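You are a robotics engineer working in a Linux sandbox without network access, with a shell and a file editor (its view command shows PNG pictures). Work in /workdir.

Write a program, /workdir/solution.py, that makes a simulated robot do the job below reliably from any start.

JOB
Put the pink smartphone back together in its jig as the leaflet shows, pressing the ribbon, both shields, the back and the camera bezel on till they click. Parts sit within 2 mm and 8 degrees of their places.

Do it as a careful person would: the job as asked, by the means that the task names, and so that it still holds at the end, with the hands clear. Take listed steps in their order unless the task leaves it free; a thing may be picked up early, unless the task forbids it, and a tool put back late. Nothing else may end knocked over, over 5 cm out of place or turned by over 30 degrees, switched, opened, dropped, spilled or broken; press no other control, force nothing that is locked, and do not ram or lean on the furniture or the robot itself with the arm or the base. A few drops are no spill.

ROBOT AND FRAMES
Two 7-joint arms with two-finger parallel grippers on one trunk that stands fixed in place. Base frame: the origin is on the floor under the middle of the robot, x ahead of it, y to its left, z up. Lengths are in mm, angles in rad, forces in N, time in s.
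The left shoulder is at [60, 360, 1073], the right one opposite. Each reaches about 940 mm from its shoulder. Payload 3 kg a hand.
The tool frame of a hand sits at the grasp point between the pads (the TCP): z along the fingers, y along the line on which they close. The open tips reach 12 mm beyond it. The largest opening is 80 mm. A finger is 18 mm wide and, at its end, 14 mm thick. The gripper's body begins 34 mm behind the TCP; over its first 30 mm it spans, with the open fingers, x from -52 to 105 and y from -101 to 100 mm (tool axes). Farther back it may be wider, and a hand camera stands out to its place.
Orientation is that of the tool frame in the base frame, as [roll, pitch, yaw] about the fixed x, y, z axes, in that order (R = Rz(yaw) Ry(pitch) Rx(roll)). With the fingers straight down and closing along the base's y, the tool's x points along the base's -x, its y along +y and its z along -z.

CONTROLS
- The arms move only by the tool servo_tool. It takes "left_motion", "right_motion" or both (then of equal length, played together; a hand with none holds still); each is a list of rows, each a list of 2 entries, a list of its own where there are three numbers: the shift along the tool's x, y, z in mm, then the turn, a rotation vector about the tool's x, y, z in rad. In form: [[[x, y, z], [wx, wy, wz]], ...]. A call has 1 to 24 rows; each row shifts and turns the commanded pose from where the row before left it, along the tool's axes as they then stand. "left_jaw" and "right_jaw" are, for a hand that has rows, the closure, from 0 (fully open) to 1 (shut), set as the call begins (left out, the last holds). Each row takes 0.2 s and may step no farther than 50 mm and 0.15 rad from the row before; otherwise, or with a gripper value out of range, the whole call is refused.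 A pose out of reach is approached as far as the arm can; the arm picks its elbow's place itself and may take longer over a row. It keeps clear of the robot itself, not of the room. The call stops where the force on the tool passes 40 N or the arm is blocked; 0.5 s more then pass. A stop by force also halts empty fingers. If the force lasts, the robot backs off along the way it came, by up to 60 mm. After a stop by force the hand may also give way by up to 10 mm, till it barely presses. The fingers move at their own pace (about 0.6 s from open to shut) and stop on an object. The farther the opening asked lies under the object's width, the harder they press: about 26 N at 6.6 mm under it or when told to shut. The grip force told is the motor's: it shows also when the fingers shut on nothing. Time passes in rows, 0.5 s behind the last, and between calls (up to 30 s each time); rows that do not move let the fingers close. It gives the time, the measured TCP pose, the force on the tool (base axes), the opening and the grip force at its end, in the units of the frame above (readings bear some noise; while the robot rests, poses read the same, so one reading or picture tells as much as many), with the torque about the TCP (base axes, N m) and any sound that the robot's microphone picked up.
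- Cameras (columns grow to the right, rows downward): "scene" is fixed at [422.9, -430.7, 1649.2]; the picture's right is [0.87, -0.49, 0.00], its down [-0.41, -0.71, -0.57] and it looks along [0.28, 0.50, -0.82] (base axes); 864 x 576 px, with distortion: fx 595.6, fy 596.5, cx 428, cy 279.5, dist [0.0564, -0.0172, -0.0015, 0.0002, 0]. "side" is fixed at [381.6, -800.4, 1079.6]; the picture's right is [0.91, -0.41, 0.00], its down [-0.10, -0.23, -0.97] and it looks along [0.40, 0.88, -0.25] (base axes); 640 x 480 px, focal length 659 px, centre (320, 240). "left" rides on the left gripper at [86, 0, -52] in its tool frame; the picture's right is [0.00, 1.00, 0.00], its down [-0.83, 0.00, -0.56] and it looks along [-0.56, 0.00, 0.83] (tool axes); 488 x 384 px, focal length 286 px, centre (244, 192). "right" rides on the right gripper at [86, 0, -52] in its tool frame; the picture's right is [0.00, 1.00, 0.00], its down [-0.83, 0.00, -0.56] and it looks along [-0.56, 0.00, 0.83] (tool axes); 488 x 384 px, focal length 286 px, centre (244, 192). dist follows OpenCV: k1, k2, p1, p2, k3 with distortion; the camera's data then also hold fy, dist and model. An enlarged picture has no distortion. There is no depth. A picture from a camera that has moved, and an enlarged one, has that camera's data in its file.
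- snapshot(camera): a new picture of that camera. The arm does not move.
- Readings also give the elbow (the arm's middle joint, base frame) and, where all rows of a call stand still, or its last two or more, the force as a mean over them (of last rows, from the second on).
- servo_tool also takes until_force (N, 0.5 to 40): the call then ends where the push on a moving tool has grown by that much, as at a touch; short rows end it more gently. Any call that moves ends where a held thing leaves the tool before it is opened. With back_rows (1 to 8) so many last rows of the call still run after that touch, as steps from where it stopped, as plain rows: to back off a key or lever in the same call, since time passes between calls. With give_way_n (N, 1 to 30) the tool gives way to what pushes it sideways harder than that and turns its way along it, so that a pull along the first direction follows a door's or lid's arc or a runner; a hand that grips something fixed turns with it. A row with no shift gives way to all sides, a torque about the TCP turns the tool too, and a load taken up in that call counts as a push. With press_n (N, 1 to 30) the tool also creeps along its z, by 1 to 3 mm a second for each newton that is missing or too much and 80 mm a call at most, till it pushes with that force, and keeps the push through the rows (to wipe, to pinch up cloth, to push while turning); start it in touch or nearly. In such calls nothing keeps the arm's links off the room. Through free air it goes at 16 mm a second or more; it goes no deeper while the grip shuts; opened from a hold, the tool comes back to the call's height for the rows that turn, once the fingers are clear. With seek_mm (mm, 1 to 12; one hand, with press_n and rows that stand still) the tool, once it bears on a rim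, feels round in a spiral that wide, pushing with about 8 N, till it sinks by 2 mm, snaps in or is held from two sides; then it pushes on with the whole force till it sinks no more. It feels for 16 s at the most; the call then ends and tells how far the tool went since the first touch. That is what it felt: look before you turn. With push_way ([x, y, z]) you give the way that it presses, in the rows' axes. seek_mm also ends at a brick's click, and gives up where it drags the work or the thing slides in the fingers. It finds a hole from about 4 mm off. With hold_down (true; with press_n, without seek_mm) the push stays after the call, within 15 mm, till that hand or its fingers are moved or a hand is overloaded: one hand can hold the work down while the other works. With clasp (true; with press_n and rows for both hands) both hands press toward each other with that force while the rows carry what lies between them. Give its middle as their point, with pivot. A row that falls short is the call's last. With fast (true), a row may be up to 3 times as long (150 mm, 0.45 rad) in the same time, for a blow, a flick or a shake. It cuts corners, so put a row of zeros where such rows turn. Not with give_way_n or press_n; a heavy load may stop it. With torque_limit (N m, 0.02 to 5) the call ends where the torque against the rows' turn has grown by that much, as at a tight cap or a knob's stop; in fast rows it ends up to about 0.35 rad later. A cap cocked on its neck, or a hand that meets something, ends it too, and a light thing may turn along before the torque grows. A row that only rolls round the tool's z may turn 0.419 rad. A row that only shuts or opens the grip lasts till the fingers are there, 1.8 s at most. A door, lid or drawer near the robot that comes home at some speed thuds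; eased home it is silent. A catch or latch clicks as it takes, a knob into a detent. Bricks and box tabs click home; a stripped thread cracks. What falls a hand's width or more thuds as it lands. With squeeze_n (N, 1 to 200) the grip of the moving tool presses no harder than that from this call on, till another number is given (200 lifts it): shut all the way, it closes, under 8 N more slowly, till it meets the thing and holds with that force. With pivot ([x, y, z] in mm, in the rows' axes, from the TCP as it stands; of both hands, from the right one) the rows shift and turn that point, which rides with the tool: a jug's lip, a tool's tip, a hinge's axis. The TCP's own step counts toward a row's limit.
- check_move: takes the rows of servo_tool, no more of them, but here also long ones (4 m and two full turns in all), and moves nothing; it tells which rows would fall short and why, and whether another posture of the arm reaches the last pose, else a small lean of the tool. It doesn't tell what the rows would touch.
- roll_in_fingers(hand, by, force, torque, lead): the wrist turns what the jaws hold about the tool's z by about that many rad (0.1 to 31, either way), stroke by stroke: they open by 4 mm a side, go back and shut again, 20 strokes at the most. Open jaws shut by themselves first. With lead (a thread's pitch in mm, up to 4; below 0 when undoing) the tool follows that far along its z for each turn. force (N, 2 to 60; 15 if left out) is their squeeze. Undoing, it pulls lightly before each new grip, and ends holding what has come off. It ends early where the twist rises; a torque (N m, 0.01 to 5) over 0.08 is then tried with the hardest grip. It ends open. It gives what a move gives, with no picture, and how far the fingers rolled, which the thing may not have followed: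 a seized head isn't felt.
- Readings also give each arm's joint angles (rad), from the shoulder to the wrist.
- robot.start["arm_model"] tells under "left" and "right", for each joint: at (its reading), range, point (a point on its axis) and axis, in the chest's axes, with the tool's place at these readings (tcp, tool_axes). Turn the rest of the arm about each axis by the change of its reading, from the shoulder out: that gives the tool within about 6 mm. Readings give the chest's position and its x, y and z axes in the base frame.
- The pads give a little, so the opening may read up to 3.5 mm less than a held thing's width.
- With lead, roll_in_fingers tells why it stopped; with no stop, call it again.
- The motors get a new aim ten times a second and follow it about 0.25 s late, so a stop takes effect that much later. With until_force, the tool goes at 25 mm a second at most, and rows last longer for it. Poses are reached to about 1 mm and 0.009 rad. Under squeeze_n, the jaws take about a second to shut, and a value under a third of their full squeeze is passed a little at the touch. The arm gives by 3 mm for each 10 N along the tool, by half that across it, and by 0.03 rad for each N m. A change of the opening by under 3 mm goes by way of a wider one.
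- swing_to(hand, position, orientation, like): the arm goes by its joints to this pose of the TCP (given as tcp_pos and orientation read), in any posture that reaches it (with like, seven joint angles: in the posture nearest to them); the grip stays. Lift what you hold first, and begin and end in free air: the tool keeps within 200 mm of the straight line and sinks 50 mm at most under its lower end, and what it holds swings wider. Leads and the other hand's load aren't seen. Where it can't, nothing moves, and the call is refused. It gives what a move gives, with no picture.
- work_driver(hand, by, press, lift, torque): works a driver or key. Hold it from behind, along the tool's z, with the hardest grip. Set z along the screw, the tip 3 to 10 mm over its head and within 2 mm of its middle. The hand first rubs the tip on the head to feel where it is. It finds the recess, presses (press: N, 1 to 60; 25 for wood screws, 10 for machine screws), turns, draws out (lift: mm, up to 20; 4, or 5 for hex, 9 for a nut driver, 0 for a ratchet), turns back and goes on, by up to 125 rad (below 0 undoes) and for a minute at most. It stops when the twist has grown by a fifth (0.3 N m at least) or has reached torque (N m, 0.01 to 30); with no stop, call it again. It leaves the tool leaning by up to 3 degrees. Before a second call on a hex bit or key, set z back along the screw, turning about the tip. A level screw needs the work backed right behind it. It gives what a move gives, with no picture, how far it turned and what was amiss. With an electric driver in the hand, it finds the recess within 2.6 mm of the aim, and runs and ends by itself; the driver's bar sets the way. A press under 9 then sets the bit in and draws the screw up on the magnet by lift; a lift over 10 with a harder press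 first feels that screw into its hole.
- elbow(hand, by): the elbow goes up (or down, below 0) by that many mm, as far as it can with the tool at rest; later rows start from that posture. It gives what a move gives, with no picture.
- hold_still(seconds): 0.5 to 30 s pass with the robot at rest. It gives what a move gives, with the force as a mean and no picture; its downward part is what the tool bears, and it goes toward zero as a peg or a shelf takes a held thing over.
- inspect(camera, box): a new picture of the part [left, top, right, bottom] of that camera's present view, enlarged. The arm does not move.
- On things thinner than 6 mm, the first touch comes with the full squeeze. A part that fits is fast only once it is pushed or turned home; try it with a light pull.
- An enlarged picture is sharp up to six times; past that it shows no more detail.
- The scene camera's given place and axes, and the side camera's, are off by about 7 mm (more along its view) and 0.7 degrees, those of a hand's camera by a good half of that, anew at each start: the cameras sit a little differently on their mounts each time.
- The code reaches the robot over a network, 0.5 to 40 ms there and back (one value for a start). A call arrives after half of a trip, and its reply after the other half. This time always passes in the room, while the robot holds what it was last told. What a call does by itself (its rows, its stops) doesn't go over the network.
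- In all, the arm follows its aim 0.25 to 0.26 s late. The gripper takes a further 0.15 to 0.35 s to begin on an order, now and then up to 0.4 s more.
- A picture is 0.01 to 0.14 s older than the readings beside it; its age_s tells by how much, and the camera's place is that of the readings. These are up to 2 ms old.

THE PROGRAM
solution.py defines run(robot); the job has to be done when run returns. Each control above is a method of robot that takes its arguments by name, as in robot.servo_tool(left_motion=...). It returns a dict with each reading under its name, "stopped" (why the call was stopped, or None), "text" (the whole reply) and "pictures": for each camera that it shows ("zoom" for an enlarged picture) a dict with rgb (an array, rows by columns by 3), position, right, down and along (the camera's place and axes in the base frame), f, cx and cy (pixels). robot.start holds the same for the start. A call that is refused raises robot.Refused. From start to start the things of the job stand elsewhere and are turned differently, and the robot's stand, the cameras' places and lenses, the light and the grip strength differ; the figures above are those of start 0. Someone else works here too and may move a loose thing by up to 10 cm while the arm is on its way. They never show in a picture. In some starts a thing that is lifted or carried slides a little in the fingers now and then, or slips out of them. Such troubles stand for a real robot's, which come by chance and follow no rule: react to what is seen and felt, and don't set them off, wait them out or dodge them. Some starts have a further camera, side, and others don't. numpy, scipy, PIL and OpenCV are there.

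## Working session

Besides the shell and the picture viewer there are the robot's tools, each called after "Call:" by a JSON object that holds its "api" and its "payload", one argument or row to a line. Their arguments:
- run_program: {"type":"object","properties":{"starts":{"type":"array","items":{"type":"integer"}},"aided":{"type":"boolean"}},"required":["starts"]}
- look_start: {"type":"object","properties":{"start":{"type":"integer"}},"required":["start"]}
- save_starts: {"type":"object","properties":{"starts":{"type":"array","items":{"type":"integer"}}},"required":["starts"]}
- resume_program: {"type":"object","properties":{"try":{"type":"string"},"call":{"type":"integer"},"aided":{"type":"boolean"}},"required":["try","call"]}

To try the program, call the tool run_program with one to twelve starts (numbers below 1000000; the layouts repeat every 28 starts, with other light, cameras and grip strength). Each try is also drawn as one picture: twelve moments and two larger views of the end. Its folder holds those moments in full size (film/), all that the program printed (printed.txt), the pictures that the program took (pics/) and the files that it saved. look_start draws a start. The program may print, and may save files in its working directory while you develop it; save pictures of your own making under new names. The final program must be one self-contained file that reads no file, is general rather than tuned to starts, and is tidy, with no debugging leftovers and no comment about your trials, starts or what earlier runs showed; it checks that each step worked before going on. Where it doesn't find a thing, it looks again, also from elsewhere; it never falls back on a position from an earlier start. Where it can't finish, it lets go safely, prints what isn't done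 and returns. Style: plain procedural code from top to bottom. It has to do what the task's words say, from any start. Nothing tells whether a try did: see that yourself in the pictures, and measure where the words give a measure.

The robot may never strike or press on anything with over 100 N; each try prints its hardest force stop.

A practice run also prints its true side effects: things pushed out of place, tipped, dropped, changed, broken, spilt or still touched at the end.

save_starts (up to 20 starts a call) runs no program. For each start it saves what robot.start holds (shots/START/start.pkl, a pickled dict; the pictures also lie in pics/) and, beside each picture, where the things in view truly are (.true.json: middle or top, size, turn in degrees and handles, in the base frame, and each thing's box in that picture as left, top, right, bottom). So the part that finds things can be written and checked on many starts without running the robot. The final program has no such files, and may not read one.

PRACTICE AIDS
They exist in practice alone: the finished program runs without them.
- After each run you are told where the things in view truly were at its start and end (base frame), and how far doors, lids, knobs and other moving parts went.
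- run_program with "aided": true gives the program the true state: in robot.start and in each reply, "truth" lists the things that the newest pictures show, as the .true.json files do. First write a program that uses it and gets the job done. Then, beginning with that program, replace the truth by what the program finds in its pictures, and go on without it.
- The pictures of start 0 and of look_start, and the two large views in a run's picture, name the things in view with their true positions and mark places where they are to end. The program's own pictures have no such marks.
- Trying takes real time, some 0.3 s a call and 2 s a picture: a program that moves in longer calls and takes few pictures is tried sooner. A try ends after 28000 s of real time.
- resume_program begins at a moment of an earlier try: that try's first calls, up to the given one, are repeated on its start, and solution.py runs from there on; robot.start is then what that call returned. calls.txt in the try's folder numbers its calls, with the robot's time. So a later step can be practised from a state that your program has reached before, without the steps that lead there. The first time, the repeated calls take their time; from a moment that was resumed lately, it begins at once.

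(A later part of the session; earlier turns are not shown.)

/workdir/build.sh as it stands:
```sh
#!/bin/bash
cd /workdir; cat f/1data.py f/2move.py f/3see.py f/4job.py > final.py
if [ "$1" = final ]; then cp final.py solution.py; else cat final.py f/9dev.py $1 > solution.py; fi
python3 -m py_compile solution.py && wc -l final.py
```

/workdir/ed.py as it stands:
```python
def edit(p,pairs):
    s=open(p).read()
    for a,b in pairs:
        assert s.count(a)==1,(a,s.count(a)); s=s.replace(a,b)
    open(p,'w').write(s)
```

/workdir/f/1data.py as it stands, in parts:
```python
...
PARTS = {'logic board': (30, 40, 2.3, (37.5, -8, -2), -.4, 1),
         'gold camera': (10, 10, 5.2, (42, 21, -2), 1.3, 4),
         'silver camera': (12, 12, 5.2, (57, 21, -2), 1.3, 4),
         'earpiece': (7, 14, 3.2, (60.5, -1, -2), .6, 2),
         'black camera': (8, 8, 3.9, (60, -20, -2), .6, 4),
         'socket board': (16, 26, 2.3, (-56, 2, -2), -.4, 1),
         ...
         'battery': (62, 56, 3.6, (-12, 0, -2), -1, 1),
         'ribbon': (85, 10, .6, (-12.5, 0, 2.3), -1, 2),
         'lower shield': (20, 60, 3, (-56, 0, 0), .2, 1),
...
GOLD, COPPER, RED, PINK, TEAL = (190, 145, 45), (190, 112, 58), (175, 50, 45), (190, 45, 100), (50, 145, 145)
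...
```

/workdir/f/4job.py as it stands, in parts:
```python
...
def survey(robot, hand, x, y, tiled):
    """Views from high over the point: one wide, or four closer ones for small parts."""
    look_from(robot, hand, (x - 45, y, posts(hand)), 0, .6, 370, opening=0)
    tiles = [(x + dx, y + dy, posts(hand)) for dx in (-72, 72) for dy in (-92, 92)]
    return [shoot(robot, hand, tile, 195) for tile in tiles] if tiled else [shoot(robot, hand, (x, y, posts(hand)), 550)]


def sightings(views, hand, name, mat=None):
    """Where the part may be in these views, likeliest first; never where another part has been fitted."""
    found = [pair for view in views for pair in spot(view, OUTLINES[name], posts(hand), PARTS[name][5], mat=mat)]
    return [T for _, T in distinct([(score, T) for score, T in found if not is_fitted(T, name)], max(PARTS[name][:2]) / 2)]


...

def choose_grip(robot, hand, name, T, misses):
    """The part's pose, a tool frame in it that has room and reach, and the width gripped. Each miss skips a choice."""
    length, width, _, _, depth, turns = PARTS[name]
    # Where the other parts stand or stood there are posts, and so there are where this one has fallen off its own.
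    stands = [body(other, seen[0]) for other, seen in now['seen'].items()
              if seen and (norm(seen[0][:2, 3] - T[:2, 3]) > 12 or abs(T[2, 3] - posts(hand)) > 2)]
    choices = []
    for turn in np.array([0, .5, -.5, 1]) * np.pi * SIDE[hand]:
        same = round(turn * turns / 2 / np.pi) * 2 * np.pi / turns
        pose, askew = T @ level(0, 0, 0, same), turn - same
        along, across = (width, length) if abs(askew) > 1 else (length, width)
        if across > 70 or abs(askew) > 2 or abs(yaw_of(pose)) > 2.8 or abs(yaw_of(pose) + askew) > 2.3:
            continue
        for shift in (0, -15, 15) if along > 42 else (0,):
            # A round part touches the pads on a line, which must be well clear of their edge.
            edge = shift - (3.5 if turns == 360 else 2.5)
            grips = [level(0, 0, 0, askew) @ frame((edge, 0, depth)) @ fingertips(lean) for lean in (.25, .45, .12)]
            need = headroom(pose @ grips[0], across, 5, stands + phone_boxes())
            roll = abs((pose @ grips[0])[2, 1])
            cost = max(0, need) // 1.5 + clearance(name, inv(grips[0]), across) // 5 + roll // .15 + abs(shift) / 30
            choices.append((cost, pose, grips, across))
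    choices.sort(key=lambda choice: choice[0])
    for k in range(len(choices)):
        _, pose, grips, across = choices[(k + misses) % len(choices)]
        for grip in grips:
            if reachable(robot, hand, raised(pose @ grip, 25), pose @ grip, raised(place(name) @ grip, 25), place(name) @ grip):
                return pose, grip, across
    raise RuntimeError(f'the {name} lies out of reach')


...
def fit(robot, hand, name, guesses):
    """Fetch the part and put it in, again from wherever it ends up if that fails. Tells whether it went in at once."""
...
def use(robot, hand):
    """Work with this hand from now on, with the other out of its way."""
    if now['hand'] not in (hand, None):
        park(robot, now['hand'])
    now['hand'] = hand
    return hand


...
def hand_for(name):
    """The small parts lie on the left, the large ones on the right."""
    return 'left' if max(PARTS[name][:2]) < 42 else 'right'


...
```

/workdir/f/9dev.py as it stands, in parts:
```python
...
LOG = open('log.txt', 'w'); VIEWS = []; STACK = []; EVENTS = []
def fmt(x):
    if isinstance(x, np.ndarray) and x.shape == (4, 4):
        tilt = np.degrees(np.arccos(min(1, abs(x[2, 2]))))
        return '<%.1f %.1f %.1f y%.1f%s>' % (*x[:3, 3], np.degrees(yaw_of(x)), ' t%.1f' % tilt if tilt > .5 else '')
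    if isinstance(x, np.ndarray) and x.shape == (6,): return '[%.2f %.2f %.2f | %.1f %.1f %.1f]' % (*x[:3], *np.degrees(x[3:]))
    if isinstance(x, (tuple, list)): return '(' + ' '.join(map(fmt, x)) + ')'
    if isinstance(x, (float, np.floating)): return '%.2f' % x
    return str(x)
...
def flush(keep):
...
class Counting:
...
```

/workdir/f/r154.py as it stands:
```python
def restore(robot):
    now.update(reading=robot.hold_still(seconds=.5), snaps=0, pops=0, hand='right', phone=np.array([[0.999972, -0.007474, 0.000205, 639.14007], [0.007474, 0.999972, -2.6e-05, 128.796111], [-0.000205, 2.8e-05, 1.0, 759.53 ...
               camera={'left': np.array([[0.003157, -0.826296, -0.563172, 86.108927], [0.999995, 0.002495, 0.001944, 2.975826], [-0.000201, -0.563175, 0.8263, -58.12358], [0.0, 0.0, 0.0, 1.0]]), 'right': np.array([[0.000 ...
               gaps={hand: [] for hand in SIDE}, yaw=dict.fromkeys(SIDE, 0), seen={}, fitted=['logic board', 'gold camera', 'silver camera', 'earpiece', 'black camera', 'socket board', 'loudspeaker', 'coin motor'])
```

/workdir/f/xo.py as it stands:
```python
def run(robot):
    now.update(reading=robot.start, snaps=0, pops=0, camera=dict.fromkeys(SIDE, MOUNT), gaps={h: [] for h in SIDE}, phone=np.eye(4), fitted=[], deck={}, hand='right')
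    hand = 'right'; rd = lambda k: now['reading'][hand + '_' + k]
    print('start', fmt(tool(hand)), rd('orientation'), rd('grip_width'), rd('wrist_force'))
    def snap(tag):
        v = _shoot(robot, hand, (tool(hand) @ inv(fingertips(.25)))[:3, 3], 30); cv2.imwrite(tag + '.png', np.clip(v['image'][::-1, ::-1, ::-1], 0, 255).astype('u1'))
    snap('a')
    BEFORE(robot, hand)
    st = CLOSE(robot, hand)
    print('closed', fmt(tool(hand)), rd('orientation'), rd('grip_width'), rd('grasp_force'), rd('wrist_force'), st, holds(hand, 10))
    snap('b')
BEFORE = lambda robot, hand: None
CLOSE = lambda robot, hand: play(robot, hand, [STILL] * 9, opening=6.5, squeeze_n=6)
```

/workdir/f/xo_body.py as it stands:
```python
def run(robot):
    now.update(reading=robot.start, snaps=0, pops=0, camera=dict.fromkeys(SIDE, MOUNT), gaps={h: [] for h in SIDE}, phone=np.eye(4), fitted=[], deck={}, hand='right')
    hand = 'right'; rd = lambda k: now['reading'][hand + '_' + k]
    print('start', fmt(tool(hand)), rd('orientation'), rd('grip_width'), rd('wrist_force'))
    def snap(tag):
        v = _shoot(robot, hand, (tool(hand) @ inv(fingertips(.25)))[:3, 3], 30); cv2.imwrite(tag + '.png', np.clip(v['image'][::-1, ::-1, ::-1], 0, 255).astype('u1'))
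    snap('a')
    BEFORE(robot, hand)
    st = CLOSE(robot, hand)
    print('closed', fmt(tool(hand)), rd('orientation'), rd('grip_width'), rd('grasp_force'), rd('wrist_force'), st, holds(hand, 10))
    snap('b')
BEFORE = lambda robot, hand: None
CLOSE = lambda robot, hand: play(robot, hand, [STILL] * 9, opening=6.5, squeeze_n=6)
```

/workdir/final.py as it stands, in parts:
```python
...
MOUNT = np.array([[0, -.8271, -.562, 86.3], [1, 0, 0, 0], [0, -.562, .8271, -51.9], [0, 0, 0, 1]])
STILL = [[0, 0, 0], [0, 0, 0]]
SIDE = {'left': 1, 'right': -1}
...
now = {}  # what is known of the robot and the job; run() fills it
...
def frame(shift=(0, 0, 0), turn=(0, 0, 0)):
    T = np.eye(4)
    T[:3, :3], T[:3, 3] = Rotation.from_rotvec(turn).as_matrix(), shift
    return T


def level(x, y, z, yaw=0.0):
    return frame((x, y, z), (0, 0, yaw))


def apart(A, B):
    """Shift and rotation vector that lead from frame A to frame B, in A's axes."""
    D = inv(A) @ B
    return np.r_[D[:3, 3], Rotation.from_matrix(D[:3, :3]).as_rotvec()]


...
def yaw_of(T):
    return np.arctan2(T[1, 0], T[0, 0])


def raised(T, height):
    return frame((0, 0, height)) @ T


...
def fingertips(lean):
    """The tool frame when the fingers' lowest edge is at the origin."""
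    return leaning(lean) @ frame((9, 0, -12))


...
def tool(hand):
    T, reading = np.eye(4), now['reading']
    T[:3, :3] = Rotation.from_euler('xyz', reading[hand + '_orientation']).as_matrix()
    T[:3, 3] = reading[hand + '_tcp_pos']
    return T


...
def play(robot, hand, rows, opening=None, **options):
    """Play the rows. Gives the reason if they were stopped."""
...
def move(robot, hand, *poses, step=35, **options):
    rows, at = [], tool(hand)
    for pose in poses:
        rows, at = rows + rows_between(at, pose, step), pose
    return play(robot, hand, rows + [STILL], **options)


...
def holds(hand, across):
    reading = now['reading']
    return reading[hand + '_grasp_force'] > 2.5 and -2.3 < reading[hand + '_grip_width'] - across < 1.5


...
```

```bash
cd /workdir && sed -i "s/^    snap('a')$//" f/xo_body.py && cp f/xo_body.py f/xo.py && ./build.sh f/xo.py; tail -4 runs/092_start162/calls.txt; cp runs/092_start162/a.png v/a0.png; python3 - <<'E'
import cv2, numpy as np
a=cv2.imread('/workdir/runs/092_start162/a.png'); b=cv2.imread('/workdir/runs/092_start162/b.png')
cv2.imwrite('/workdir/v/a.png',cv2.resize(np.hstack([a,b]),None,fx=1.4,fy=1.4))
E
```

```text
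1093 final.py
377 522.6 s servo_tool
378 522.7 s inspect
379 526.0 s servo_tool
380 526.1 s inspect
```

Call:
{"api": "resume_program", "payload": {
  "try": "086_start162",
  "call": 377
}}

```text
start 162: the program ran to its end; ended at 527 s after 2 calls; force stops 0; side effects: pr jig was pushed out of place; picture: runs/093_start162/film.png
truly, at the start (base frame, mm): blue logic board middle [841.0, 322.0, 754.0], turned -128.0 degrees; green socket board middle [802.0, 272.0, 754.0], turned -128.0 degrees; loudspeaker module middle [769.0, 229.0, 755.0], turned -128.0 degrees; large silver camera middle [796.0, 365.0, 756.0], turned -128.0 degrees; gold wide camera middle [760.0, 319.0, 756.0], turned -128.0 degrees; red earpiece middle [752.0, 399.0, 755.0], turned -128.0 degrees; coin motor middle [716.0, 353.0, 755.0], turned -128.0 degrees; silver flat battery middle [852.0, -139.0, 755.0], turned -107.0 degrees; orange ribbon strip middle [817.0, -208.0, 753.0], turned -107.0 degrees; steel upper shield middle [763.0, -111.0, 755.0], turned -107.0 degrees; black lower shield middle [704.0, -160.0, 755.0], turned -107.0 degrees; pink back shell middle [759.0, -278.0, 756.0], turned -107.0 degrees; camera bezel middle [681.0, 308.0, 754.0], turned -128.0 degrees; white sorting board middle [760.0, 319.0, 746.0], turned -128.0 degrees; teal sorting board middle [774.0, -196.0, 748.0], turned -107.0 degrees; pink phone chassis middle [765.0, 80.0, 757.0], turned -90.0 degrees
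truly, at the end (base frame, mm): blue logic board middle [678.0, 72.0, 758.0], turned -90.0 degrees; green socket board middle [585.0, 83.0, 758.0], turned -91.0 degrees; loudspeaker module middle [585.0, 60.0, 759.0], turned -90.0 degrees; large silver camera middle [698.0, 101.0, 760.0], turned -91.0 degrees; coin motor middle [585.0, 104.0, 759.0], turned -91.0 degrees; silver flat battery middle [628.0, 81.0, 759.0], turned -90.0 degrees; orange ribbon strip middle [817.0, -207.0, 751.0], turned 73.0 degrees; steel upper shield middle [763.0, -113.0, 755.0], turned -107.0 degrees; black lower shield middle [703.0, -161.0, 755.0], turned -107.0 degrees; pink back shell middle [759.0, -279.0, 756.0], turned -107.0 degrees; camera bezel middle [681.0, 308.0, 754.0], turned -128.0 degrees; teal sorting board middle [773.0, -199.0, 748.0], turned -108.0 degrees; pink phone chassis middle [641.0, 80.0, 757.0], turned -90.0 degrees; aluminium phone jig middle [641.0, 81.0, 749.0], turned -90.0 degrees; smartphone leaflet middle [1065.0, 48.0, 873.0], turned -94.0 degrees; white stock carton middle [1110.0, -450.0, 770.0], turned -87.0 degrees
start <819.6 -208.0 766.1 y-17.3 t14.5> [3.142, -0.253, -0.302] 23.6 [0.1, 0.7, 0.3]
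closed <820.1 -208.4 765.6 y-17.7 t14.5> [-3.14, -0.253, -0.309] 5.7 0.1 [0.9, -0.1, 1.4] None False
```

View /workdir/v/a.png

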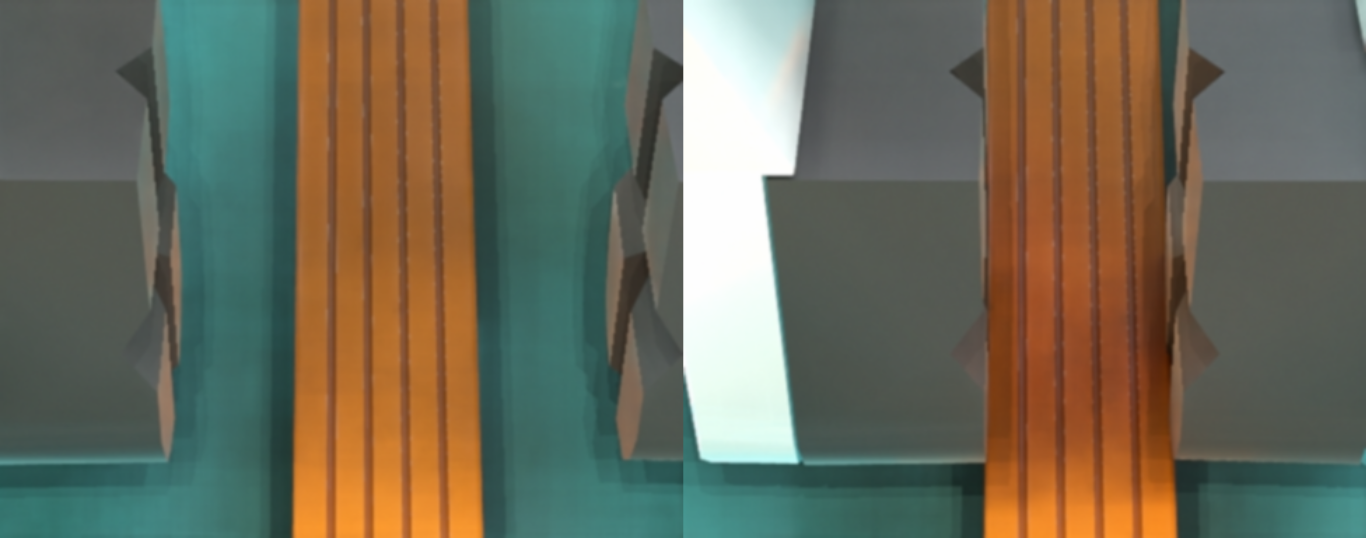

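```bash
cd /workdir && python3 - <<'E'
from ed import edit
edit('f/xo_body.py',[("    snap('b')\n","""    snap('b'); print(fmt(robot.hold_still(seconds=.5)[hand + '_grasp_force'])); play(robot, hand, [STILL] * 4, opening=20); snap('c')
""")])
E
(cat f/xo_body.py; echo "CLOSE = lambda robot, hand: play(robot, hand, [STILL] * 9, opening=8.4, squeeze_n=6)") > f/xo.py && ./build.sh f/xo.py
```

```text
1093 final.py
```

Call:
{"api": "resume_program", "payload": {
  "try": "086_start162",
  "call": 377
}}

```text
start 162: the program ran to its end; ended at 529 s after 5 calls; force stops 0; side effects: pr jig was pushed out of place; pr flex is still touched; picture: runs/094_start162/film.png
truly, at the start (base frame, mm): blue logic board middle [841.0, 322.0, 754.0], turned -128.0 degrees; green socket board middle [802.0, 272.0, 754.0], turned -128.0 degrees; loudspeaker module middle [769.0, 229.0, 755.0], turned -128.0 degrees; large silver camera middle [796.0, 365.0, 756.0], turned -128.0 degrees; gold wide camera middle [760.0, 319.0, 756.0], turned -128.0 degrees; red earpiece middle [752.0, 399.0, 755.0], turned -128.0 degrees; coin motor middle [716.0, 353.0, 755.0], turned -128.0 degrees; silver flat battery middle [852.0, -139.0, 755.0], turned -107.0 degrees; orange ribbon strip middle [817.0, -208.0, 753.0], turned -107.0 degrees; steel upper shield middle [763.0, -111.0, 755.0], turned -107.0 degrees; black lower shield middle [704.0, -160.0, 755.0], turned -107.0 degrees; pink back shell middle [759.0, -278.0, 756.0], turned -107.0 degrees; camera bezel middle [681.0, 308.0, 754.0], turned -128.0 degrees; white sorting board middle [760.0, 319.0, 746.0], turned -128.0 degrees; teal sorting board middle [774.0, -196.0, 748.0], turned -107.0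 degrees; pink phone chassis middle [765.0, 80.0, 757.0], turned -90.0 degrees
truly, at the end (base frame, mm): blue logic board middle [678.0, 72.0, 758.0], turned -90.0 degrees; green socket board middle [585.0, 83.0, 758.0], turned -91.0 degrees; loudspeaker module middle [585.0, 60.0, 759.0], turned -90.0 degrees; large silver camera middle [698.0, 101.0, 760.0], turned -91.0 degrees; coin motor middle [585.0, 104.0, 759.0], turned -91.0 degrees; silver flat battery middle [628.0, 81.0, 759.0], turned -90.0 degrees; orange ribbon strip middle [819.0, -201.0, 751.0], turned 73.0 degrees; steel upper shield middle [763.0, -111.0, 755.0], turned -107.0 degrees; black lower shield middle [704.0, -160.0, 755.0], turned -107.0 degrees; pink back shell middle [759.0, -278.0, 756.0], turned -107.0 degrees; camera bezel middle [681.0, 308.0, 754.0], turned -128.0 degrees; teal sorting board middle [774.0, -196.0, 748.0], turned -107.0 degrees; pink phone chassis middle [641.0, 80.0, 757.0], turned -90.0 degrees; aluminium phone jig middle [641.0, 81.0, 749.0], turned -90.0 degrees; smartphone leaflet middle [1065.0, 48.0, 873.0], turned -94.0 degrees; white stock carton middle [1110.0, -450.0, 770.0], turned -87.0 degrees
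start <819.6 -208.0 766.1 y-17.3 t14.5> [3.142, -0.253, -0.302] 23.6 [0.1, 0.7, 0.3]
closed <819.7 -207.8 766.3 y-17.7 t14.5> [-3.142, -0.253, -0.309] 7.8 0.0 [0.1, 0.0, -0.5] None False
0.00
```

```bash
cd /workdir && tail -5 runs/094_start162/calls.txt; python3 - <<'E'
import cv2, numpy as np
a=[cv2.imread('/workdir/runs/%s.png'%x) for x in ('093_start162/b','094_start162/b','094_start162/c')]
cv2.imwrite('/workdir/v/a.png',np.hstack(a))
E
```

```text
378 525.8 s servo_tool
379 525.8 s inspect
380 526.9 s hold_still
381 528.6 s servo_tool
382 528.7 s inspect
```

View /workdir/v/a.png

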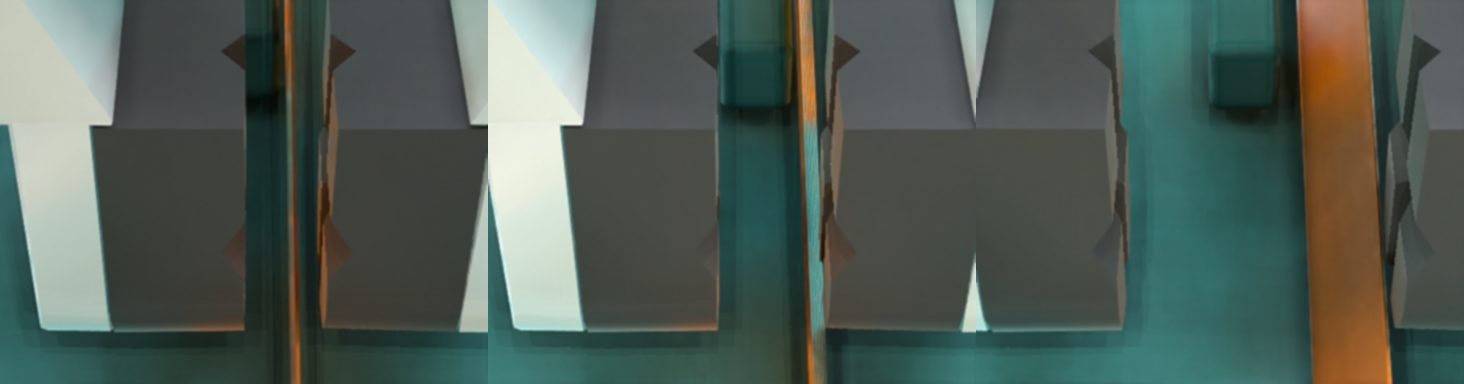

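```bash
cd /workdir && cat > f/xp_body.py <<'E'
def run(robot):
    now.update(reading=robot.start, snaps=0, pops=0, camera=dict.fromkeys(SIDE, MOUNT), gaps={h: [] for h in SIDE}, phone=np.eye(4), fitted=[], deck={}, hand='right')
    hand = 'right'; rd = lambda k: now['reading'][hand + '_' + k]
    T = tool(hand) @ inv(frame((-2.5, 0, -1)) @ fingertips(.25)); T = level(*T[:3, 3], yaw_of(T)) @ frame((0, -.5, 0)); rng = np.random.default_rng(SEED)
    P = T @ frame((-2.5 + SHIFT, 0, DEPTH)) @ fingertips(LEAN); out = []
    move(robot, hand, raised(P, 3), P, step=5)
    for k in range(N):
        goal = P @ frame((rng.uniform(-.5, .5), (-1) ** k * .4, rng.uniform(-.3, .3)), (0, 0, (-1) ** (k // 2) * .003))
        e = apart(tool(hand), goal)
        pose = tool(hand) @ frame(e[:3] * .8, e[3:] * .8)
        move(robot, hand, raised(pose, 1.5), pose, step=3, opening=20, squeeze_n=200)
        e = apart(P, tool(hand))
        st = CLOSE(robot, hand)
        ok = holds(hand, 10)
        out.append('%d%s' % (rd('grasp_force'), '!' * bool(st)) if ok else 'LOST w%.1f %s %s' % (rd('grip_width'), fmt(e), (st or '')[:60]))
        if not ok: break
        play(robot, hand, [STILL] * 2, opening=20, squeeze_n=200)
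    print(len(out), ' '.join(out[-12:]))
def staged(robot, hand):
    play(robot, hand, [STILL], opening=13, squeeze_n=200); return play(robot, hand, [STILL] * 3, opening=7)
def harsh(robot, hand):
    return play(robot, hand, [STILL] * 3, opening=6.5, squeeze_n=200)
def slow(robot, hand):
    return play(robot, hand, [STILL] * 9, opening=6.5, squeeze_n=6)
SEED=1; SHIFT=0; DEPTH=-1; LEAN=.25; N=50; CLOSE=harsh
E
cat > mkp.sh <<'E'
#!/bin/bash
cd /workdir; (cat f/xp_body.py; echo "$1") > f/xp.py; ./build.sh f/xp.py; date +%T
E
chmod +x mkp.sh; ./mkp.sh ""
```

```text
1093 final.py
13:20:25
```

Call:
{"api": "resume_program", "payload": {
  "try": "086_start162",
  "call": 377
}}

```text
start 162: the program ran to its end; ended at 566 s after 30 calls; force stops 0; side effects: pr jig was pushed out of place; picture: runs/095_start162/film.png
truly, at the start (base frame, mm): blue logic board middle [841.0, 322.0, 754.0], turned -128.0 degrees; green socket board middle [802.0, 272.0, 754.0], turned -128.0 degrees; loudspeaker module middle [769.0, 229.0, 755.0], turned -128.0 degrees; large silver camera middle [796.0, 365.0, 756.0], turned -128.0 degrees; gold wide camera middle [760.0, 319.0, 756.0], turned -128.0 degrees; red earpiece middle [752.0, 399.0, 755.0], turned -128.0 degrees; coin motor middle [716.0, 353.0, 755.0], turned -128.0 degrees; silver flat battery middle [852.0, -139.0, 755.0], turned -107.0 degrees; orange ribbon strip middle [817.0, -208.0, 753.0], turned -107.0 degrees; steel upper shield middle [763.0, -111.0, 755.0], turned -107.0 degrees; black lower shield middle [704.0, -160.0, 755.0], turned -107.0 degrees; pink back shell middle [759.0, -278.0, 756.0], turned -107.0 degrees; camera bezel middle [681.0, 308.0, 754.0], turned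 -128.0 degrees; white sorting board middle [760.0, 319.0, 746.0], turned -128.0 degrees; teal sorting board middle [774.0, -196.0, 748.0], turned -107.0 degrees; pink phone chassis middle [765.0, 80.0, 757.0], turned -90.0 degrees
truly, at the end (base frame, mm): blue logic board middle [678.0, 72.0, 758.0], turned -90.0 degrees; green socket board middle [585.0, 83.0, 758.0], turned -91.0 degrees; loudspeaker module middle [585.0, 60.0, 759.0], turned -90.0 degrees; large silver camera middle [698.0, 101.0, 760.0], turned -91.0 degrees; coin motor middle [585.0, 104.0, 759.0], turned -91.0 degrees; silver flat battery middle [628.0, 81.0, 759.0], turned -90.0 degrees; orange ribbon strip middle [817.0, -206.0, 758.0], turned -107.0 degrees; steel upper shield middle [763.0, -111.0, 755.0], turned -107.0 degrees; black lower shield middle [704.0, -160.0, 755.0], turned -107.0 degrees; pink back shell middle [759.0, -278.0, 756.0], turned -107.0 degrees; camera bezel middle [681.0, 308.0, 754.0], turned -128.0 degrees; teal sorting board middle [774.0, -196.0, 748.0], turned -107.0 degrees; pink phone chassis middle [641.0, 80.0, 757.0], turned -90.0 degrees; aluminium phone jig middle [641.0, 81.0, 749.0], turned -90.0 degrees; smartphone leaflet middle [1065.0, 48.0, 873.0], turned -94.0 degrees; white stock carton middle [1110.0, -450.0, 770.0], turned -87.0 degrees
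10 8 8 13 8 11 12 7 7 8 LOST w6.1 [-0.41 -0.72 0.30 | 0.0 -0.1 0.3]
```

```bash
cd /workdir && ./mkp.sh "DEPTH=-3"
```

```text
1093 final.py
13:22:11
```

Call:
{"api": "resume_program", "payload": {
  "try": "086_start162",
  "call": 377
}}

```text
start 162: the program ran to its end; ended at 701 s after 126 calls; force stops 0; side effects: pr jig was pushed out of place; picture: runs/096_start162/film.png
truly, at the start (base frame, mm): blue logic board middle [841.0, 322.0, 754.0], turned -128.0 degrees; green socket board middle [802.0, 272.0, 754.0], turned -128.0 degrees; loudspeaker module middle [769.0, 229.0, 755.0], turned -128.0 degrees; large silver camera middle [796.0, 365.0, 756.0], turned -128.0 degrees; gold wide camera middle [760.0, 319.0, 756.0], turned -128.0 degrees; red earpiece middle [752.0, 399.0, 755.0], turned -128.0 degrees; coin motor middle [716.0, 353.0, 755.0], turned -128.0 degrees; silver flat battery middle [852.0, -139.0, 755.0], turned -107.0 degrees; orange ribbon strip middle [817.0, -208.0, 753.0], turned -107.0 degrees; steel upper shield middle [763.0, -111.0, 755.0], turned -107.0 degrees; black lower shield middle [704.0, -160.0, 755.0], turned -107.0 degrees; pink back shell middle [759.0, -278.0, 756.0], turned -107.0 degrees; camera bezel middle [681.0, 308.0, 754.0], turned -128.0 degrees; white sorting board middle [760.0, 319.0, 746.0], turned -128.0 degrees; teal sorting board middle [774.0, -196.0, 748.0], turned -107.0 degrees; pink phone chassis middle [765.0, 80.0, 757.0], turned -90.0 degrees
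truly, at the end (base frame, mm): blue logic board middle [678.0, 72.0, 758.0], turned -90.0 degrees; green socket board middle [585.0, 83.0, 758.0], turned -91.0 degrees; loudspeaker module middle [585.0, 60.0, 759.0], turned -90.0 degrees; large silver camera middle [698.0, 101.0, 760.0], turned -91.0 degrees; coin motor middle [585.0, 104.0, 759.0], turned -91.0 degrees; silver flat battery middle [628.0, 81.0, 759.0], turned -90.0 degrees; orange ribbon strip middle [814.0, -207.0, 756.0], turned -25.0 degrees; steel upper shield middle [763.0, -111.0, 755.0], turned -107.0 degrees; black lower shield middle [704.0, -160.0, 755.0], turned -107.0 degrees; pink back shell middle [759.0, -278.0, 756.0], turned -107.0 degrees; camera bezel middle [681.0, 308.0, 754.0], turned -128.0 degrees; teal sorting board middle [774.0, -196.0, 748.0], turned -107.0 degrees; pink phone chassis middle [641.0, 80.0, 757.0], turned -90.0 degrees; aluminium phone jig middle [641.0, 81.0, 749.0], turned -90.0 degrees; smartphone leaflet middle [1065.0, 48.0, 873.0], turned -94.0 degrees; white stock carton middle [1110.0, -450.0, 770.0], turned -87.0 degrees
42 7 12 7 11 8 13 7 13 7 12 7 LOST w6.7 [0.82 -1.27 -0.11 | -0.0 -0.1 0.3]
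```

```bash
cd /workdir && ./mkp.sh "DEPTH=-2.5; SHIFT=-39; N=60"
```

```text
1093 final.py
13:26:06
```

Call:
{"api": "resume_program", "payload": {
  "try": "086_start162",
  "call": 377
}}

```text
start 162: the program ran to its end; ended at 612 s after 63 calls; force stops 0; side effects: pr jig was pushed out of place; picture: runs/097_start162/film.png
truly, at the start (base frame, mm): blue logic board middle [841.0, 322.0, 754.0], turned -128.0 degrees; green socket board middle [802.0, 272.0, 754.0], turned -128.0 degrees; loudspeaker module middle [769.0, 229.0, 755.0], turned -128.0 degrees; large silver camera middle [796.0, 365.0, 756.0], turned -128.0 degrees; gold wide camera middle [760.0, 319.0, 756.0], turned -128.0 degrees; red earpiece middle [752.0, 399.0, 755.0], turned -128.0 degrees; coin motor middle [716.0, 353.0, 755.0], turned -128.0 degrees; silver flat battery middle [852.0, -139.0, 755.0], turned -107.0 degrees; orange ribbon strip middle [817.0, -208.0, 753.0], turned -107.0 degrees; steel upper shield middle [763.0, -111.0, 755.0], turned -107.0 degrees; black lower shield middle [704.0, -160.0, 755.0], turned -107.0 degrees; pink back shell middle [759.0, -278.0, 756.0], turned -107.0 degrees; camera bezel middle [681.0, 308.0, 754.0], turned -128.0 degrees; white sorting board middle [760.0, 319.0, 746.0], turned -128.0 degrees; teal sorting board middle [774.0, -196.0, 748.0], turned -107.0 degrees; pink phone chassis middle [765.0, 80.0, 757.0], turned -90.0 degrees
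truly, at the end (base frame, mm): blue logic board middle [678.0, 72.0, 758.0], turned -90.0 degrees; green socket board middle [585.0, 83.0, 758.0], turned -91.0 degrees; loudspeaker module middle [585.0, 60.0, 759.0], turned -90.0 degrees; large silver camera middle [698.0, 101.0, 760.0], turned -91.0 degrees; coin motor middle [585.0, 104.0, 759.0], turned -91.0 degrees; silver flat battery middle [628.0, 81.0, 759.0], turned -90.0 degrees; orange ribbon strip middle [821.0, -200.0, 750.0], turned -102.0 degrees; steel upper shield middle [763.0, -111.0, 755.0], turned -107.0 degrees; black lower shield middle [704.0, -160.0, 755.0], turned -107.0 degrees; pink back shell middle [759.0, -278.0, 756.0], turned -107.0 degrees; camera bezel middle [681.0, 308.0, 754.0], turned -128.0 degrees; teal sorting board middle [774.0, -196.0, 748.0], turned -107.0 degrees; pink phone chassis middle [641.0, 80.0, 757.0], turned -90.0 degrees; aluminium phone jig middle [641.0, 81.0, 749.0], turned -90.0 degrees; smartphone leaflet middle [1065.0, 48.0, 873.0], turned -94.0 degrees; white sorting board middle [760.0, 319.0, 746.0], turned -128.0 degrees
21 12 8 12 8 11 12 10 12 9 13 11 LOST w6.5 [0.40 -0.09 -0.22 | -0.1 -0.0 0.1]
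```

```bash
cd /workdir && ./mkp.sh "DEPTH=-2.5; LEAN=.03; SHIFT=-6; N=60"
```

```text
1093 final.py
13:28:12
```

Call:
{"api": "resume_program", "payload": {
  "try": "086_start162",
  "call": 377
}}

```text
start 162: the program ran to its end; ended at 780 s after 181 calls; force stops 0; side effects: pr jig was pushed out of place; picture: runs/098_start162/film.png
truly, at the start (base frame, mm): blue logic board middle [841.0, 322.0, 754.0], turned -128.0 degrees; green socket board middle [802.0, 272.0, 754.0], turned -128.0 degrees; loudspeaker module middle [769.0, 229.0, 755.0], turned -128.0 degrees; large silver camera middle [796.0, 365.0, 756.0], turned -128.0 degrees; gold wide camera middle [760.0, 319.0, 756.0], turned -128.0 degrees; red earpiece middle [752.0, 399.0, 755.0], turned -128.0 degrees; coin motor middle [716.0, 353.0, 755.0], turned -128.0 degrees; silver flat battery middle [852.0, -139.0, 755.0], turned -107.0 degrees; orange ribbon strip middle [817.0, -208.0, 753.0], turned -107.0 degrees; steel upper shield middle [763.0, -111.0, 755.0], turned -107.0 degrees; black lower shield middle [704.0, -160.0, 755.0], turned -107.0 degrees; pink back shell middle [759.0, -278.0, 756.0], turned -107.0 degrees; camera bezel middle [681.0, 308.0, 754.0], turned -128.0 degrees; white sorting board middle [760.0, 319.0, 746.0], turned -128.0 degrees; teal sorting board middle [774.0, -196.0, 748.0], turned -107.0 degrees; pink phone chassis middle [765.0, 80.0, 757.0], turned -90.0 degrees
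truly, at the end (base frame, mm): blue logic board middle [678.0, 72.0, 758.0], turned -90.0 degrees; green socket board middle [585.0, 83.0, 758.0], turned -91.0 degrees; loudspeaker module middle [585.0, 60.0, 759.0], turned -90.0 degrees; large silver camera middle [698.0, 101.0, 760.0], turned -91.0 degrees; coin motor middle [585.0, 104.0, 759.0], turned -91.0 degrees; silver flat battery middle [628.0, 81.0, 759.0], turned -90.0 degrees; orange ribbon strip middle [817.0, -207.0, 753.0], turned -107.0 degrees; steel upper shield middle [763.0, -111.0, 755.0], turned -107.0 degrees; black lower shield middle [704.0, -160.0, 755.0], turned -107.0 degrees; pink back shell middle [759.0, -278.0, 756.0], turned -107.0 degrees; camera bezel middle [681.0, 308.0, 754.0], turned -128.0 degrees; teal sorting board middle [774.0, -196.0, 748.0], turned -107.0 degrees; pink phone chassis middle [641.0, 80.0, 757.0], turned -90.0 degrees; aluminium phone jig middle [641.0, 81.0, 749.0], turned -90.0 degrees; smartphone leaflet middle [1065.0, 48.0, 873.0], turned -94.0 degrees; white stock carton middle [1110.0, -450.0, 770.0], turned -87.0 degrees
60 6 12 8 7 7 7 12 12 7 12 8 12
```

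```bash
cd /workdir && ./mkp.sh "DEPTH=-2.2; LEAN=.06; SHIFT=-6.5; N=90; SEED=2"
```

```text
1093 final.py
13:35:48
```

Call:
{"api": "resume_program", "payload": {
  "try": "086_start162",
  "call": 377
}}

```text
start 162: the program ran to its end; ended at 905 s after 271 calls; force stops 0; side effects: pr jig was pushed out of place; picture: runs/099_start162/film.png
truly, at the start (base frame, mm): blue logic board middle [841.0, 322.0, 754.0], turned -128.0 degrees; green socket board middle [802.0, 272.0, 754.0], turned -128.0 degrees; loudspeaker module middle [769.0, 229.0, 755.0], turned -128.0 degrees; large silver camera middle [796.0, 365.0, 756.0], turned -128.0 degrees; gold wide camera middle [760.0, 319.0, 756.0], turned -128.0 degrees; red earpiece middle [752.0, 399.0, 755.0], turned -128.0 degrees; coin motor middle [716.0, 353.0, 755.0], turned -128.0 degrees; silver flat battery middle [852.0, -139.0, 755.0], turned -107.0 degrees; orange ribbon strip middle [817.0, -208.0, 753.0], turned -107.0 degrees; steel upper shield middle [763.0, -111.0, 755.0], turned -107.0 degrees; black lower shield middle [704.0, -160.0, 755.0], turned -107.0 degrees; pink back shell middle [759.0, -278.0, 756.0], turned -107.0 degrees; camera bezel middle [681.0, 308.0, 754.0], turned -128.0 degrees; white sorting board middle [760.0, 319.0, 746.0], turned -128.0 degrees; teal sorting board middle [774.0, -196.0, 748.0], turned -107.0 degrees; pink phone chassis middle [765.0, 80.0, 757.0], turned -90.0 degrees
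truly, at the end (base frame, mm): blue logic board middle [678.0, 72.0, 758.0], turned -90.0 degrees; green socket board middle [585.0, 83.0, 758.0], turned -91.0 degrees; loudspeaker module middle [585.0, 60.0, 759.0], turned -90.0 degrees; large silver camera middle [698.0, 101.0, 760.0], turned -91.0 degrees; gold wide camera middle [683.0, 101.0, 760.0], turned -90.0 degrees; red earpiece middle [701.0, 79.0, 759.0], turned -91.0 degrees; coin motor middle [585.0, 104.0, 759.0], turned -91.0 degrees; silver flat battery middle [628.0, 81.0, 759.0], turned -90.0 degrees; orange ribbon strip middle [815.0, -207.0, 753.0], turned -108.0 degrees; steel upper shield middle [763.0, -111.0, 755.0], turned -107.0 degrees; black lower shield middle [704.0, -160.0, 755.0], turned -107.0 degrees; pink back shell middle [759.0, -278.0, 756.0], turned -107.0 degrees; camera bezel middle [681.0, 308.0, 754.0], turned -128.0 degrees; teal sorting board middle [774.0, -196.0, 748.0], turned -107.0 degrees; pink phone chassis middle [641.0, 80.0, 757.0], turned -90.0 degrees; aluminium phone jig middle [641.0, 81.0, 749.0], turned -90.0 degrees
90 7 12 12 7 8 11 12 8 11 8 7 12
```

```bash
cd /workdir && python3 - <<'E'
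from ed import edit
edit('f/1data.py',[("'ribbon': (85, 10, .6, (-12.5, 0, 2.3), -1, 2)","'ribbon': (85, 10, .6, (-12.5, 0, 2.3), -2.2, 2)")])
edit('f/4job.py',[
('''def choose_grip(robot, hand, name, T, misses):
''','''def stances(name):
    """Ways to set the fingers on the part, best first: their lean, and how far short of its middle their low edge is."""
    # A round part touches the pads on a line, which must be well clear of their edge.
    slanting = [(lean, 3.5 if PARTS[name][5] == 360 else 2.5) for lean in (.25, .45, .12)]
    # The thin ribbon could flip over between the pads' corners, so it gets their whole width.
    return [(.06, 9)] * (name == 'ribbon') + slanting


def choose_grip(robot, hand, name, T, misses):
'''),
('''            # A round part touches the pads on a line, which must be well clear of their edge.
            edge = shift - (3.5 if turns == 360 else 2.5)
            grips = [level(0, 0, 0, askew) @ frame((edge, 0, depth)) @ fingertips(lean) for lean in (.25, .45, .12)]
''','''            grips = [level(0, 0, 0, askew) @ frame((shift - short, 0, depth)) @ fingertips(lean) for lean, short in stances(name)]
''')])
E
cat > f/xq_body.py <<'E'
def run(robot):
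    robot = Counting(robot); restore(robot)
    try:
        for name in NAMES:
            hand = use(robot, hand_for(name))
            if name not in now['seen']:
                small = hand == 'left'
                views = survey(robot, hand, 750, 290 if small else -230, small)
                now['seen'].update({other: sightings(views, hand, other, None if small else TEAL) for other in PARTS if hand_for(other) == hand})
            fit(robot, hand, name, now['seen'][name])
    except Exception: traceback.print_exc(file=LOG); print(traceback.format_exc()[-300:])
    flush(0); print(EVENTS)
NAMES = ('battery', 'ribbon')
E
cat f/r154.py f/xq_body.py > f/xq.py; ./build.sh f/xq.py
```

```text
1099 final.py
```

Call:
{"api": "resume_program", "payload": {
  "try": "085_start154",
  "call": 443
}}

```text
start 154: the program ran to its end; ended at 696 s after 61 calls; force stops 0; side effects: pr jig was pushed out of place; picture: runs/100_start154/film.png
truly, at the start (base frame, mm): blue logic board middle [885.0, 457.0, 754.0], turned -88.0 degrees; green socket board middle [887.0, 393.0, 754.0], turned -88.0 degrees; loudspeaker module middle [889.0, 339.0, 755.0], turned -88.0 degrees; large silver camera middle [823.0, 461.0, 756.0], turned -88.0 degrees; gold wide camera middle [825.0, 403.0, 756.0], turned -88.0 degrees; red earpiece middle [767.0, 460.0, 755.0], turned -88.0 degrees; silver flat battery middle [745.0, -8.0, 755.0], turned -80.0 degrees; orange ribbon strip middle [744.0, -85.0, 753.0], turned -80.0 degrees; steel upper shield middle [652.0, -24.0, 755.0], turned -80.0 degrees; black lower shield middle [621.0, -94.0, 755.0], turned -80.0 degrees; pink back shell middle [724.0, -174.0, 756.0], turned -80.0 degrees; camera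 bezel middle [770.0, 344.0, 754.0], turned -88.0 degrees; teal sorting board middle [701.0, -95.0, 748.0], turned -80.0 degrees; pink phone chassis middle [765.0, 130.0, 757.0], turned -90.0 degrees; aluminium phone jig middle [765.0, 130.0, 749.0], turned -90.0 degrees
truly, at the end (base frame, mm): blue logic board middle [677.0, 121.0, 758.0], turned -90.0 degrees; green socket board middle [584.0, 131.0, 758.0], turned -90.0 degrees; loudspeaker module middle [584.0, 109.0, 759.0], turned -90.0 degrees; large silver camera middle [697.0, 150.0, 760.0], turned -90.0 degrees; gold wide camera middle [682.0, 150.0, 760.0], turned -90.0 degrees; small black camera middle [700.0, 110.0, 759.0], turned -90.0 degrees; red earpiece middle [700.0, 128.0, 759.0], turned -90.0 degrees; coin motor middle [584.0, 152.0, 759.0], turned -90.0 degrees; silver flat battery middle [628.0, 129.0, 759.0], turned -90.0 degrees; orange ribbon strip middle [627.0, 129.0, 761.0], turned -90.0 degrees; steel upper shield middle [652.0, -24.0, 755.0], turned -80.0 degrees; black lower shield middle [621.0, -94.0, 755.0], turned -80.0 degrees; pink back shell middle [724.0, -174.0, 756.0], turned -80.0 degrees; camera bezel middle [770.0, 344.0, 754.0], turned -88.0 degrees; pink phone chassis middle [640.0, 129.0, 757.0], turned -90.0 degrees; aluminium phone jig middle [639.0, 129.0, 749.0], turned -90.0 degrees
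[]
```

```bash
cd /workdir && cut -c1-170 runs/100_start154/log.txt | grep -v sightings; cat mont.py | head -20
```

```text
 602 c3  survey 750 -230
 602 c3  == battery
 616 c5 ... recognise n001 (<744.5 -8.1 752.6 y9.5> 1.00) None
 619 c8 ... measure n002 (<744.4 -8.0 753.0 y9.5> 1.00)
 619 c8 .. examine (<744.1 -8.0 752.6 y9.5> 56 1.00)
 624 c12 .. settle 3 [-0.47 0.12 0.33 | 0.2 -0.0 0.1] 
 630 c15 . grasp [0.24 0.07 0.36 | -0.0 0.3 -0.0] w 55.70 9.90 0.99
 632 c17 .. sight_phone n004 [0.56 0.34 -0.99 | -0.0 -0.0 -0.5] 0.96
 635 c19 .. sight_held n005  at [-1.95 -1.52 9.08 | -0.1 -0.2 0.4] 1.00
 635 c19 .. sight_phone n005 [-0.36 -0.17 0.02 | 0.0 -0.0 0.1] 0.97
 638 c22 .. settle 3 [-0.15 0.20 0.39 | -0.1 -0.2 -0.2] 
 638 c23 .. sight_held n006  at [-0.19 0.23 5.42 | -0.1 -0.2 -0.2] 0.99
 638 c23 .. sight_phone n006 [-0.20 0.03 0.01 | 0.0 0.0 -0.0] 1.00
 642 c25 . deliver True
 644 c27 ... sight_phone n007 [0.06 -0.01 -0.00 | -0.0 0.0 0.0] 0.89
 645 c29 ... sight_phone n008 [-0.06 -0.25 -0.02 | 0.0 -0.0 -0.0] 1.00
 645 c29 ... measure n008 (<627.0 128.9 756.7 y-0.1> 0.92)
 645 c29 .. inspect_place [-0.10 0.21 0.13 | -0.3 -0.3 -0.1]
 645 c29 . seat battery True
 645 c29  fit True
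 645 c29  == ribbon
 651 c31 ... recognise n009 (<743.7 -85.7 752.8 y9.5> 1.00) None
 654 c34 ... measure n010 (<743.6 -85.4 752.8 y9.5> 1.00)
 654 c34 .. examine (<743.4 -85.4 752.6 y9.5> 10 1.00)
 663 c42 .. settle 7 [-0.07 -0.09 -0.23 | -0.1 0.2 -0.2] 
 669 c45 . grasp [0.03 0.00 -0.10 | 0.0 0.5 -0.1] w 9.60 6.20 0.97
 671 c47 .. sight_phone n012 [0.18 0.40 -0.01 | -0.0 -0.0 0.0] 1.00
 674 c49 .. sight_held n013  at [-1.57 0.36 6.76 | 0.1 0.3 -0.3] 0.97
 674 c49 .. sight_phone n013 [-0.02 -0.32 0.04 | 0.0 -0.0 0.0] 0.96
 675 c50 .. settle 1 [0.12 0.10 0.16 | 0.1 0.3 -0.3] 
 675 c51 .. sight_held n014  at [0.07 0.17 2.51 | 0.1 0.3 -0.3] 0.99
 675 c51 .. sight_phone n014 [0.01 0.16 -0.07 | 0.0 0.0 0.0] 0.96
 679 c53 . deliver True
 681 c55 ... sight_phone n015 [0.09 -0.12 0.05 | -0.0 0.0 -0.0] 0.83
 683 c57 ... sight_phone n016 [-0.33 0.01 -0.02 | 0.0 -0.0 0.0] 0.87
 683 c57 ... measure n016 (<626.9 129.1 762.1 y0.0 t1.5> 0.99)
 683 c57 .. inspect_place [0.33 0.22 1.21 | -1.5 0.1 -0.0]
 694 c60 ... ! snap stopped in row 13 (right hand): the force on the tool changed by as much as was asked; the <627.4 128.2 775.1 y0.0> w 0.00 F (0.10 -0.50 0.10) 
 696 c61 .. press None
 696 c61 . seat ribbon True
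 696 c61  fit True
import cv2,numpy as np,sys,glob,os
# mont.py out cols files...
def M(fs,w,o,size=None):
    a=[cv2.imread(f) for f in fs]
    h,wd=a[0].shape[:2]
    if size: wd,h=size
    b=[]
    for f,i in zip(fs,a):
        i=cv2.resize(i,(wd,h),interpolation=cv2.INTER_AREA); cv2.putText(i,os.path.basename(f)[:-4],(4,14),0,0.5,(0,255,255),1); b.append(i)
    b+= [b[0]*0]*(-len(b)%w)
    cv2.imwrite('/workdir/v/'+o+'.png',np.vstack([np.hstack(b[i:i+w]) for i in range(0,len(b),w)]))
if __name__=='__main__':
    sz=os.environ.get('SZ')
    M(sys.argv[3:],int(sys.argv[2]),sys.argv[1],tuple(map(int,sz.split('x'))) if sz else None)
```

```bash
cd /workdir && mkdir -p bak/f_101 && cp f/[1-4]*.py bak/f_101/ && ./build.sh; cat stats.py | head -30
```

```text
1099 final.py
import re, glob, sys, numpy as np, collections
np.set_printoptions(precision=2, suppress=True, linewidth=200)
num = lambda s: [float(x) for x in re.findall(r'-?\d+\.\d+', s)]
R = collections.defaultdict(list); press = collections.defaultdict(list)
for pat in sys.argv[1:]:
  for f in sorted(glob.glob(f'runs/{pat}*/log.txt')):
    part = None; rec = None; n = 0
    for l in open(f):
        if ' == ' in l: part = l.split('== ')[1].strip(); n = 0
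        elif ' grasp [' in l: rec = dict(run=f[5:-8], F=num(l.split(' w ')[1])[1], g=num(l.split('grasp')[1])[:6]); n += 1
        elif 'sight_held' in l and rec: rec['at'] = num(l.split(' at ')[1])[:6]
        elif ' measure ' in l: share = num(l)[-1]
        elif 'inspect_place [' in l and rec and 'at' in rec:
            rec['e'] = num(l.split('inspect_place')[1]); rec['share'] = share
            if n == 1: R[part].append(rec)
            rec = None
        elif '! snap' in l: press[part].append(l.split(')')[-1].strip() + ('p' if 'pop' in l else ''))
for p, rs in R.items():
    E = np.array([r['e'] for r in rs]); A = np.array([r['at'] for r in rs]); F = np.array([r['F'] for r in rs]); S = np.array([r['share'] for r in rs])
    print('%-13s n%d rel z %.1f(%.1f..%.1f) F>15:%d share %.2f/%.2f  med' % (p, len(rs), np.median(A[:, 2]), A[:, 2].min(), A[:, 2].max(), (F > 15).sum(), S.min(), np.median(S)), np.median(E, 0), 'mad', 1.5 * np.median(abs(E - np.median(E, 0)), 0), ' '.join(press[p]))
    for r in rs:
        e = np.array(r['e'])
        if (e[2] > .45 and not press[p]) or np.hypot(*e[:2]) > .7 or abs(e[5]) > (1.5 if press[p] else 4): print('     ', r['run'], 'F', r['F'], 'at', np.array(r['at'])[[0, 1, 2, 5]], '->', e, r['share'])
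```

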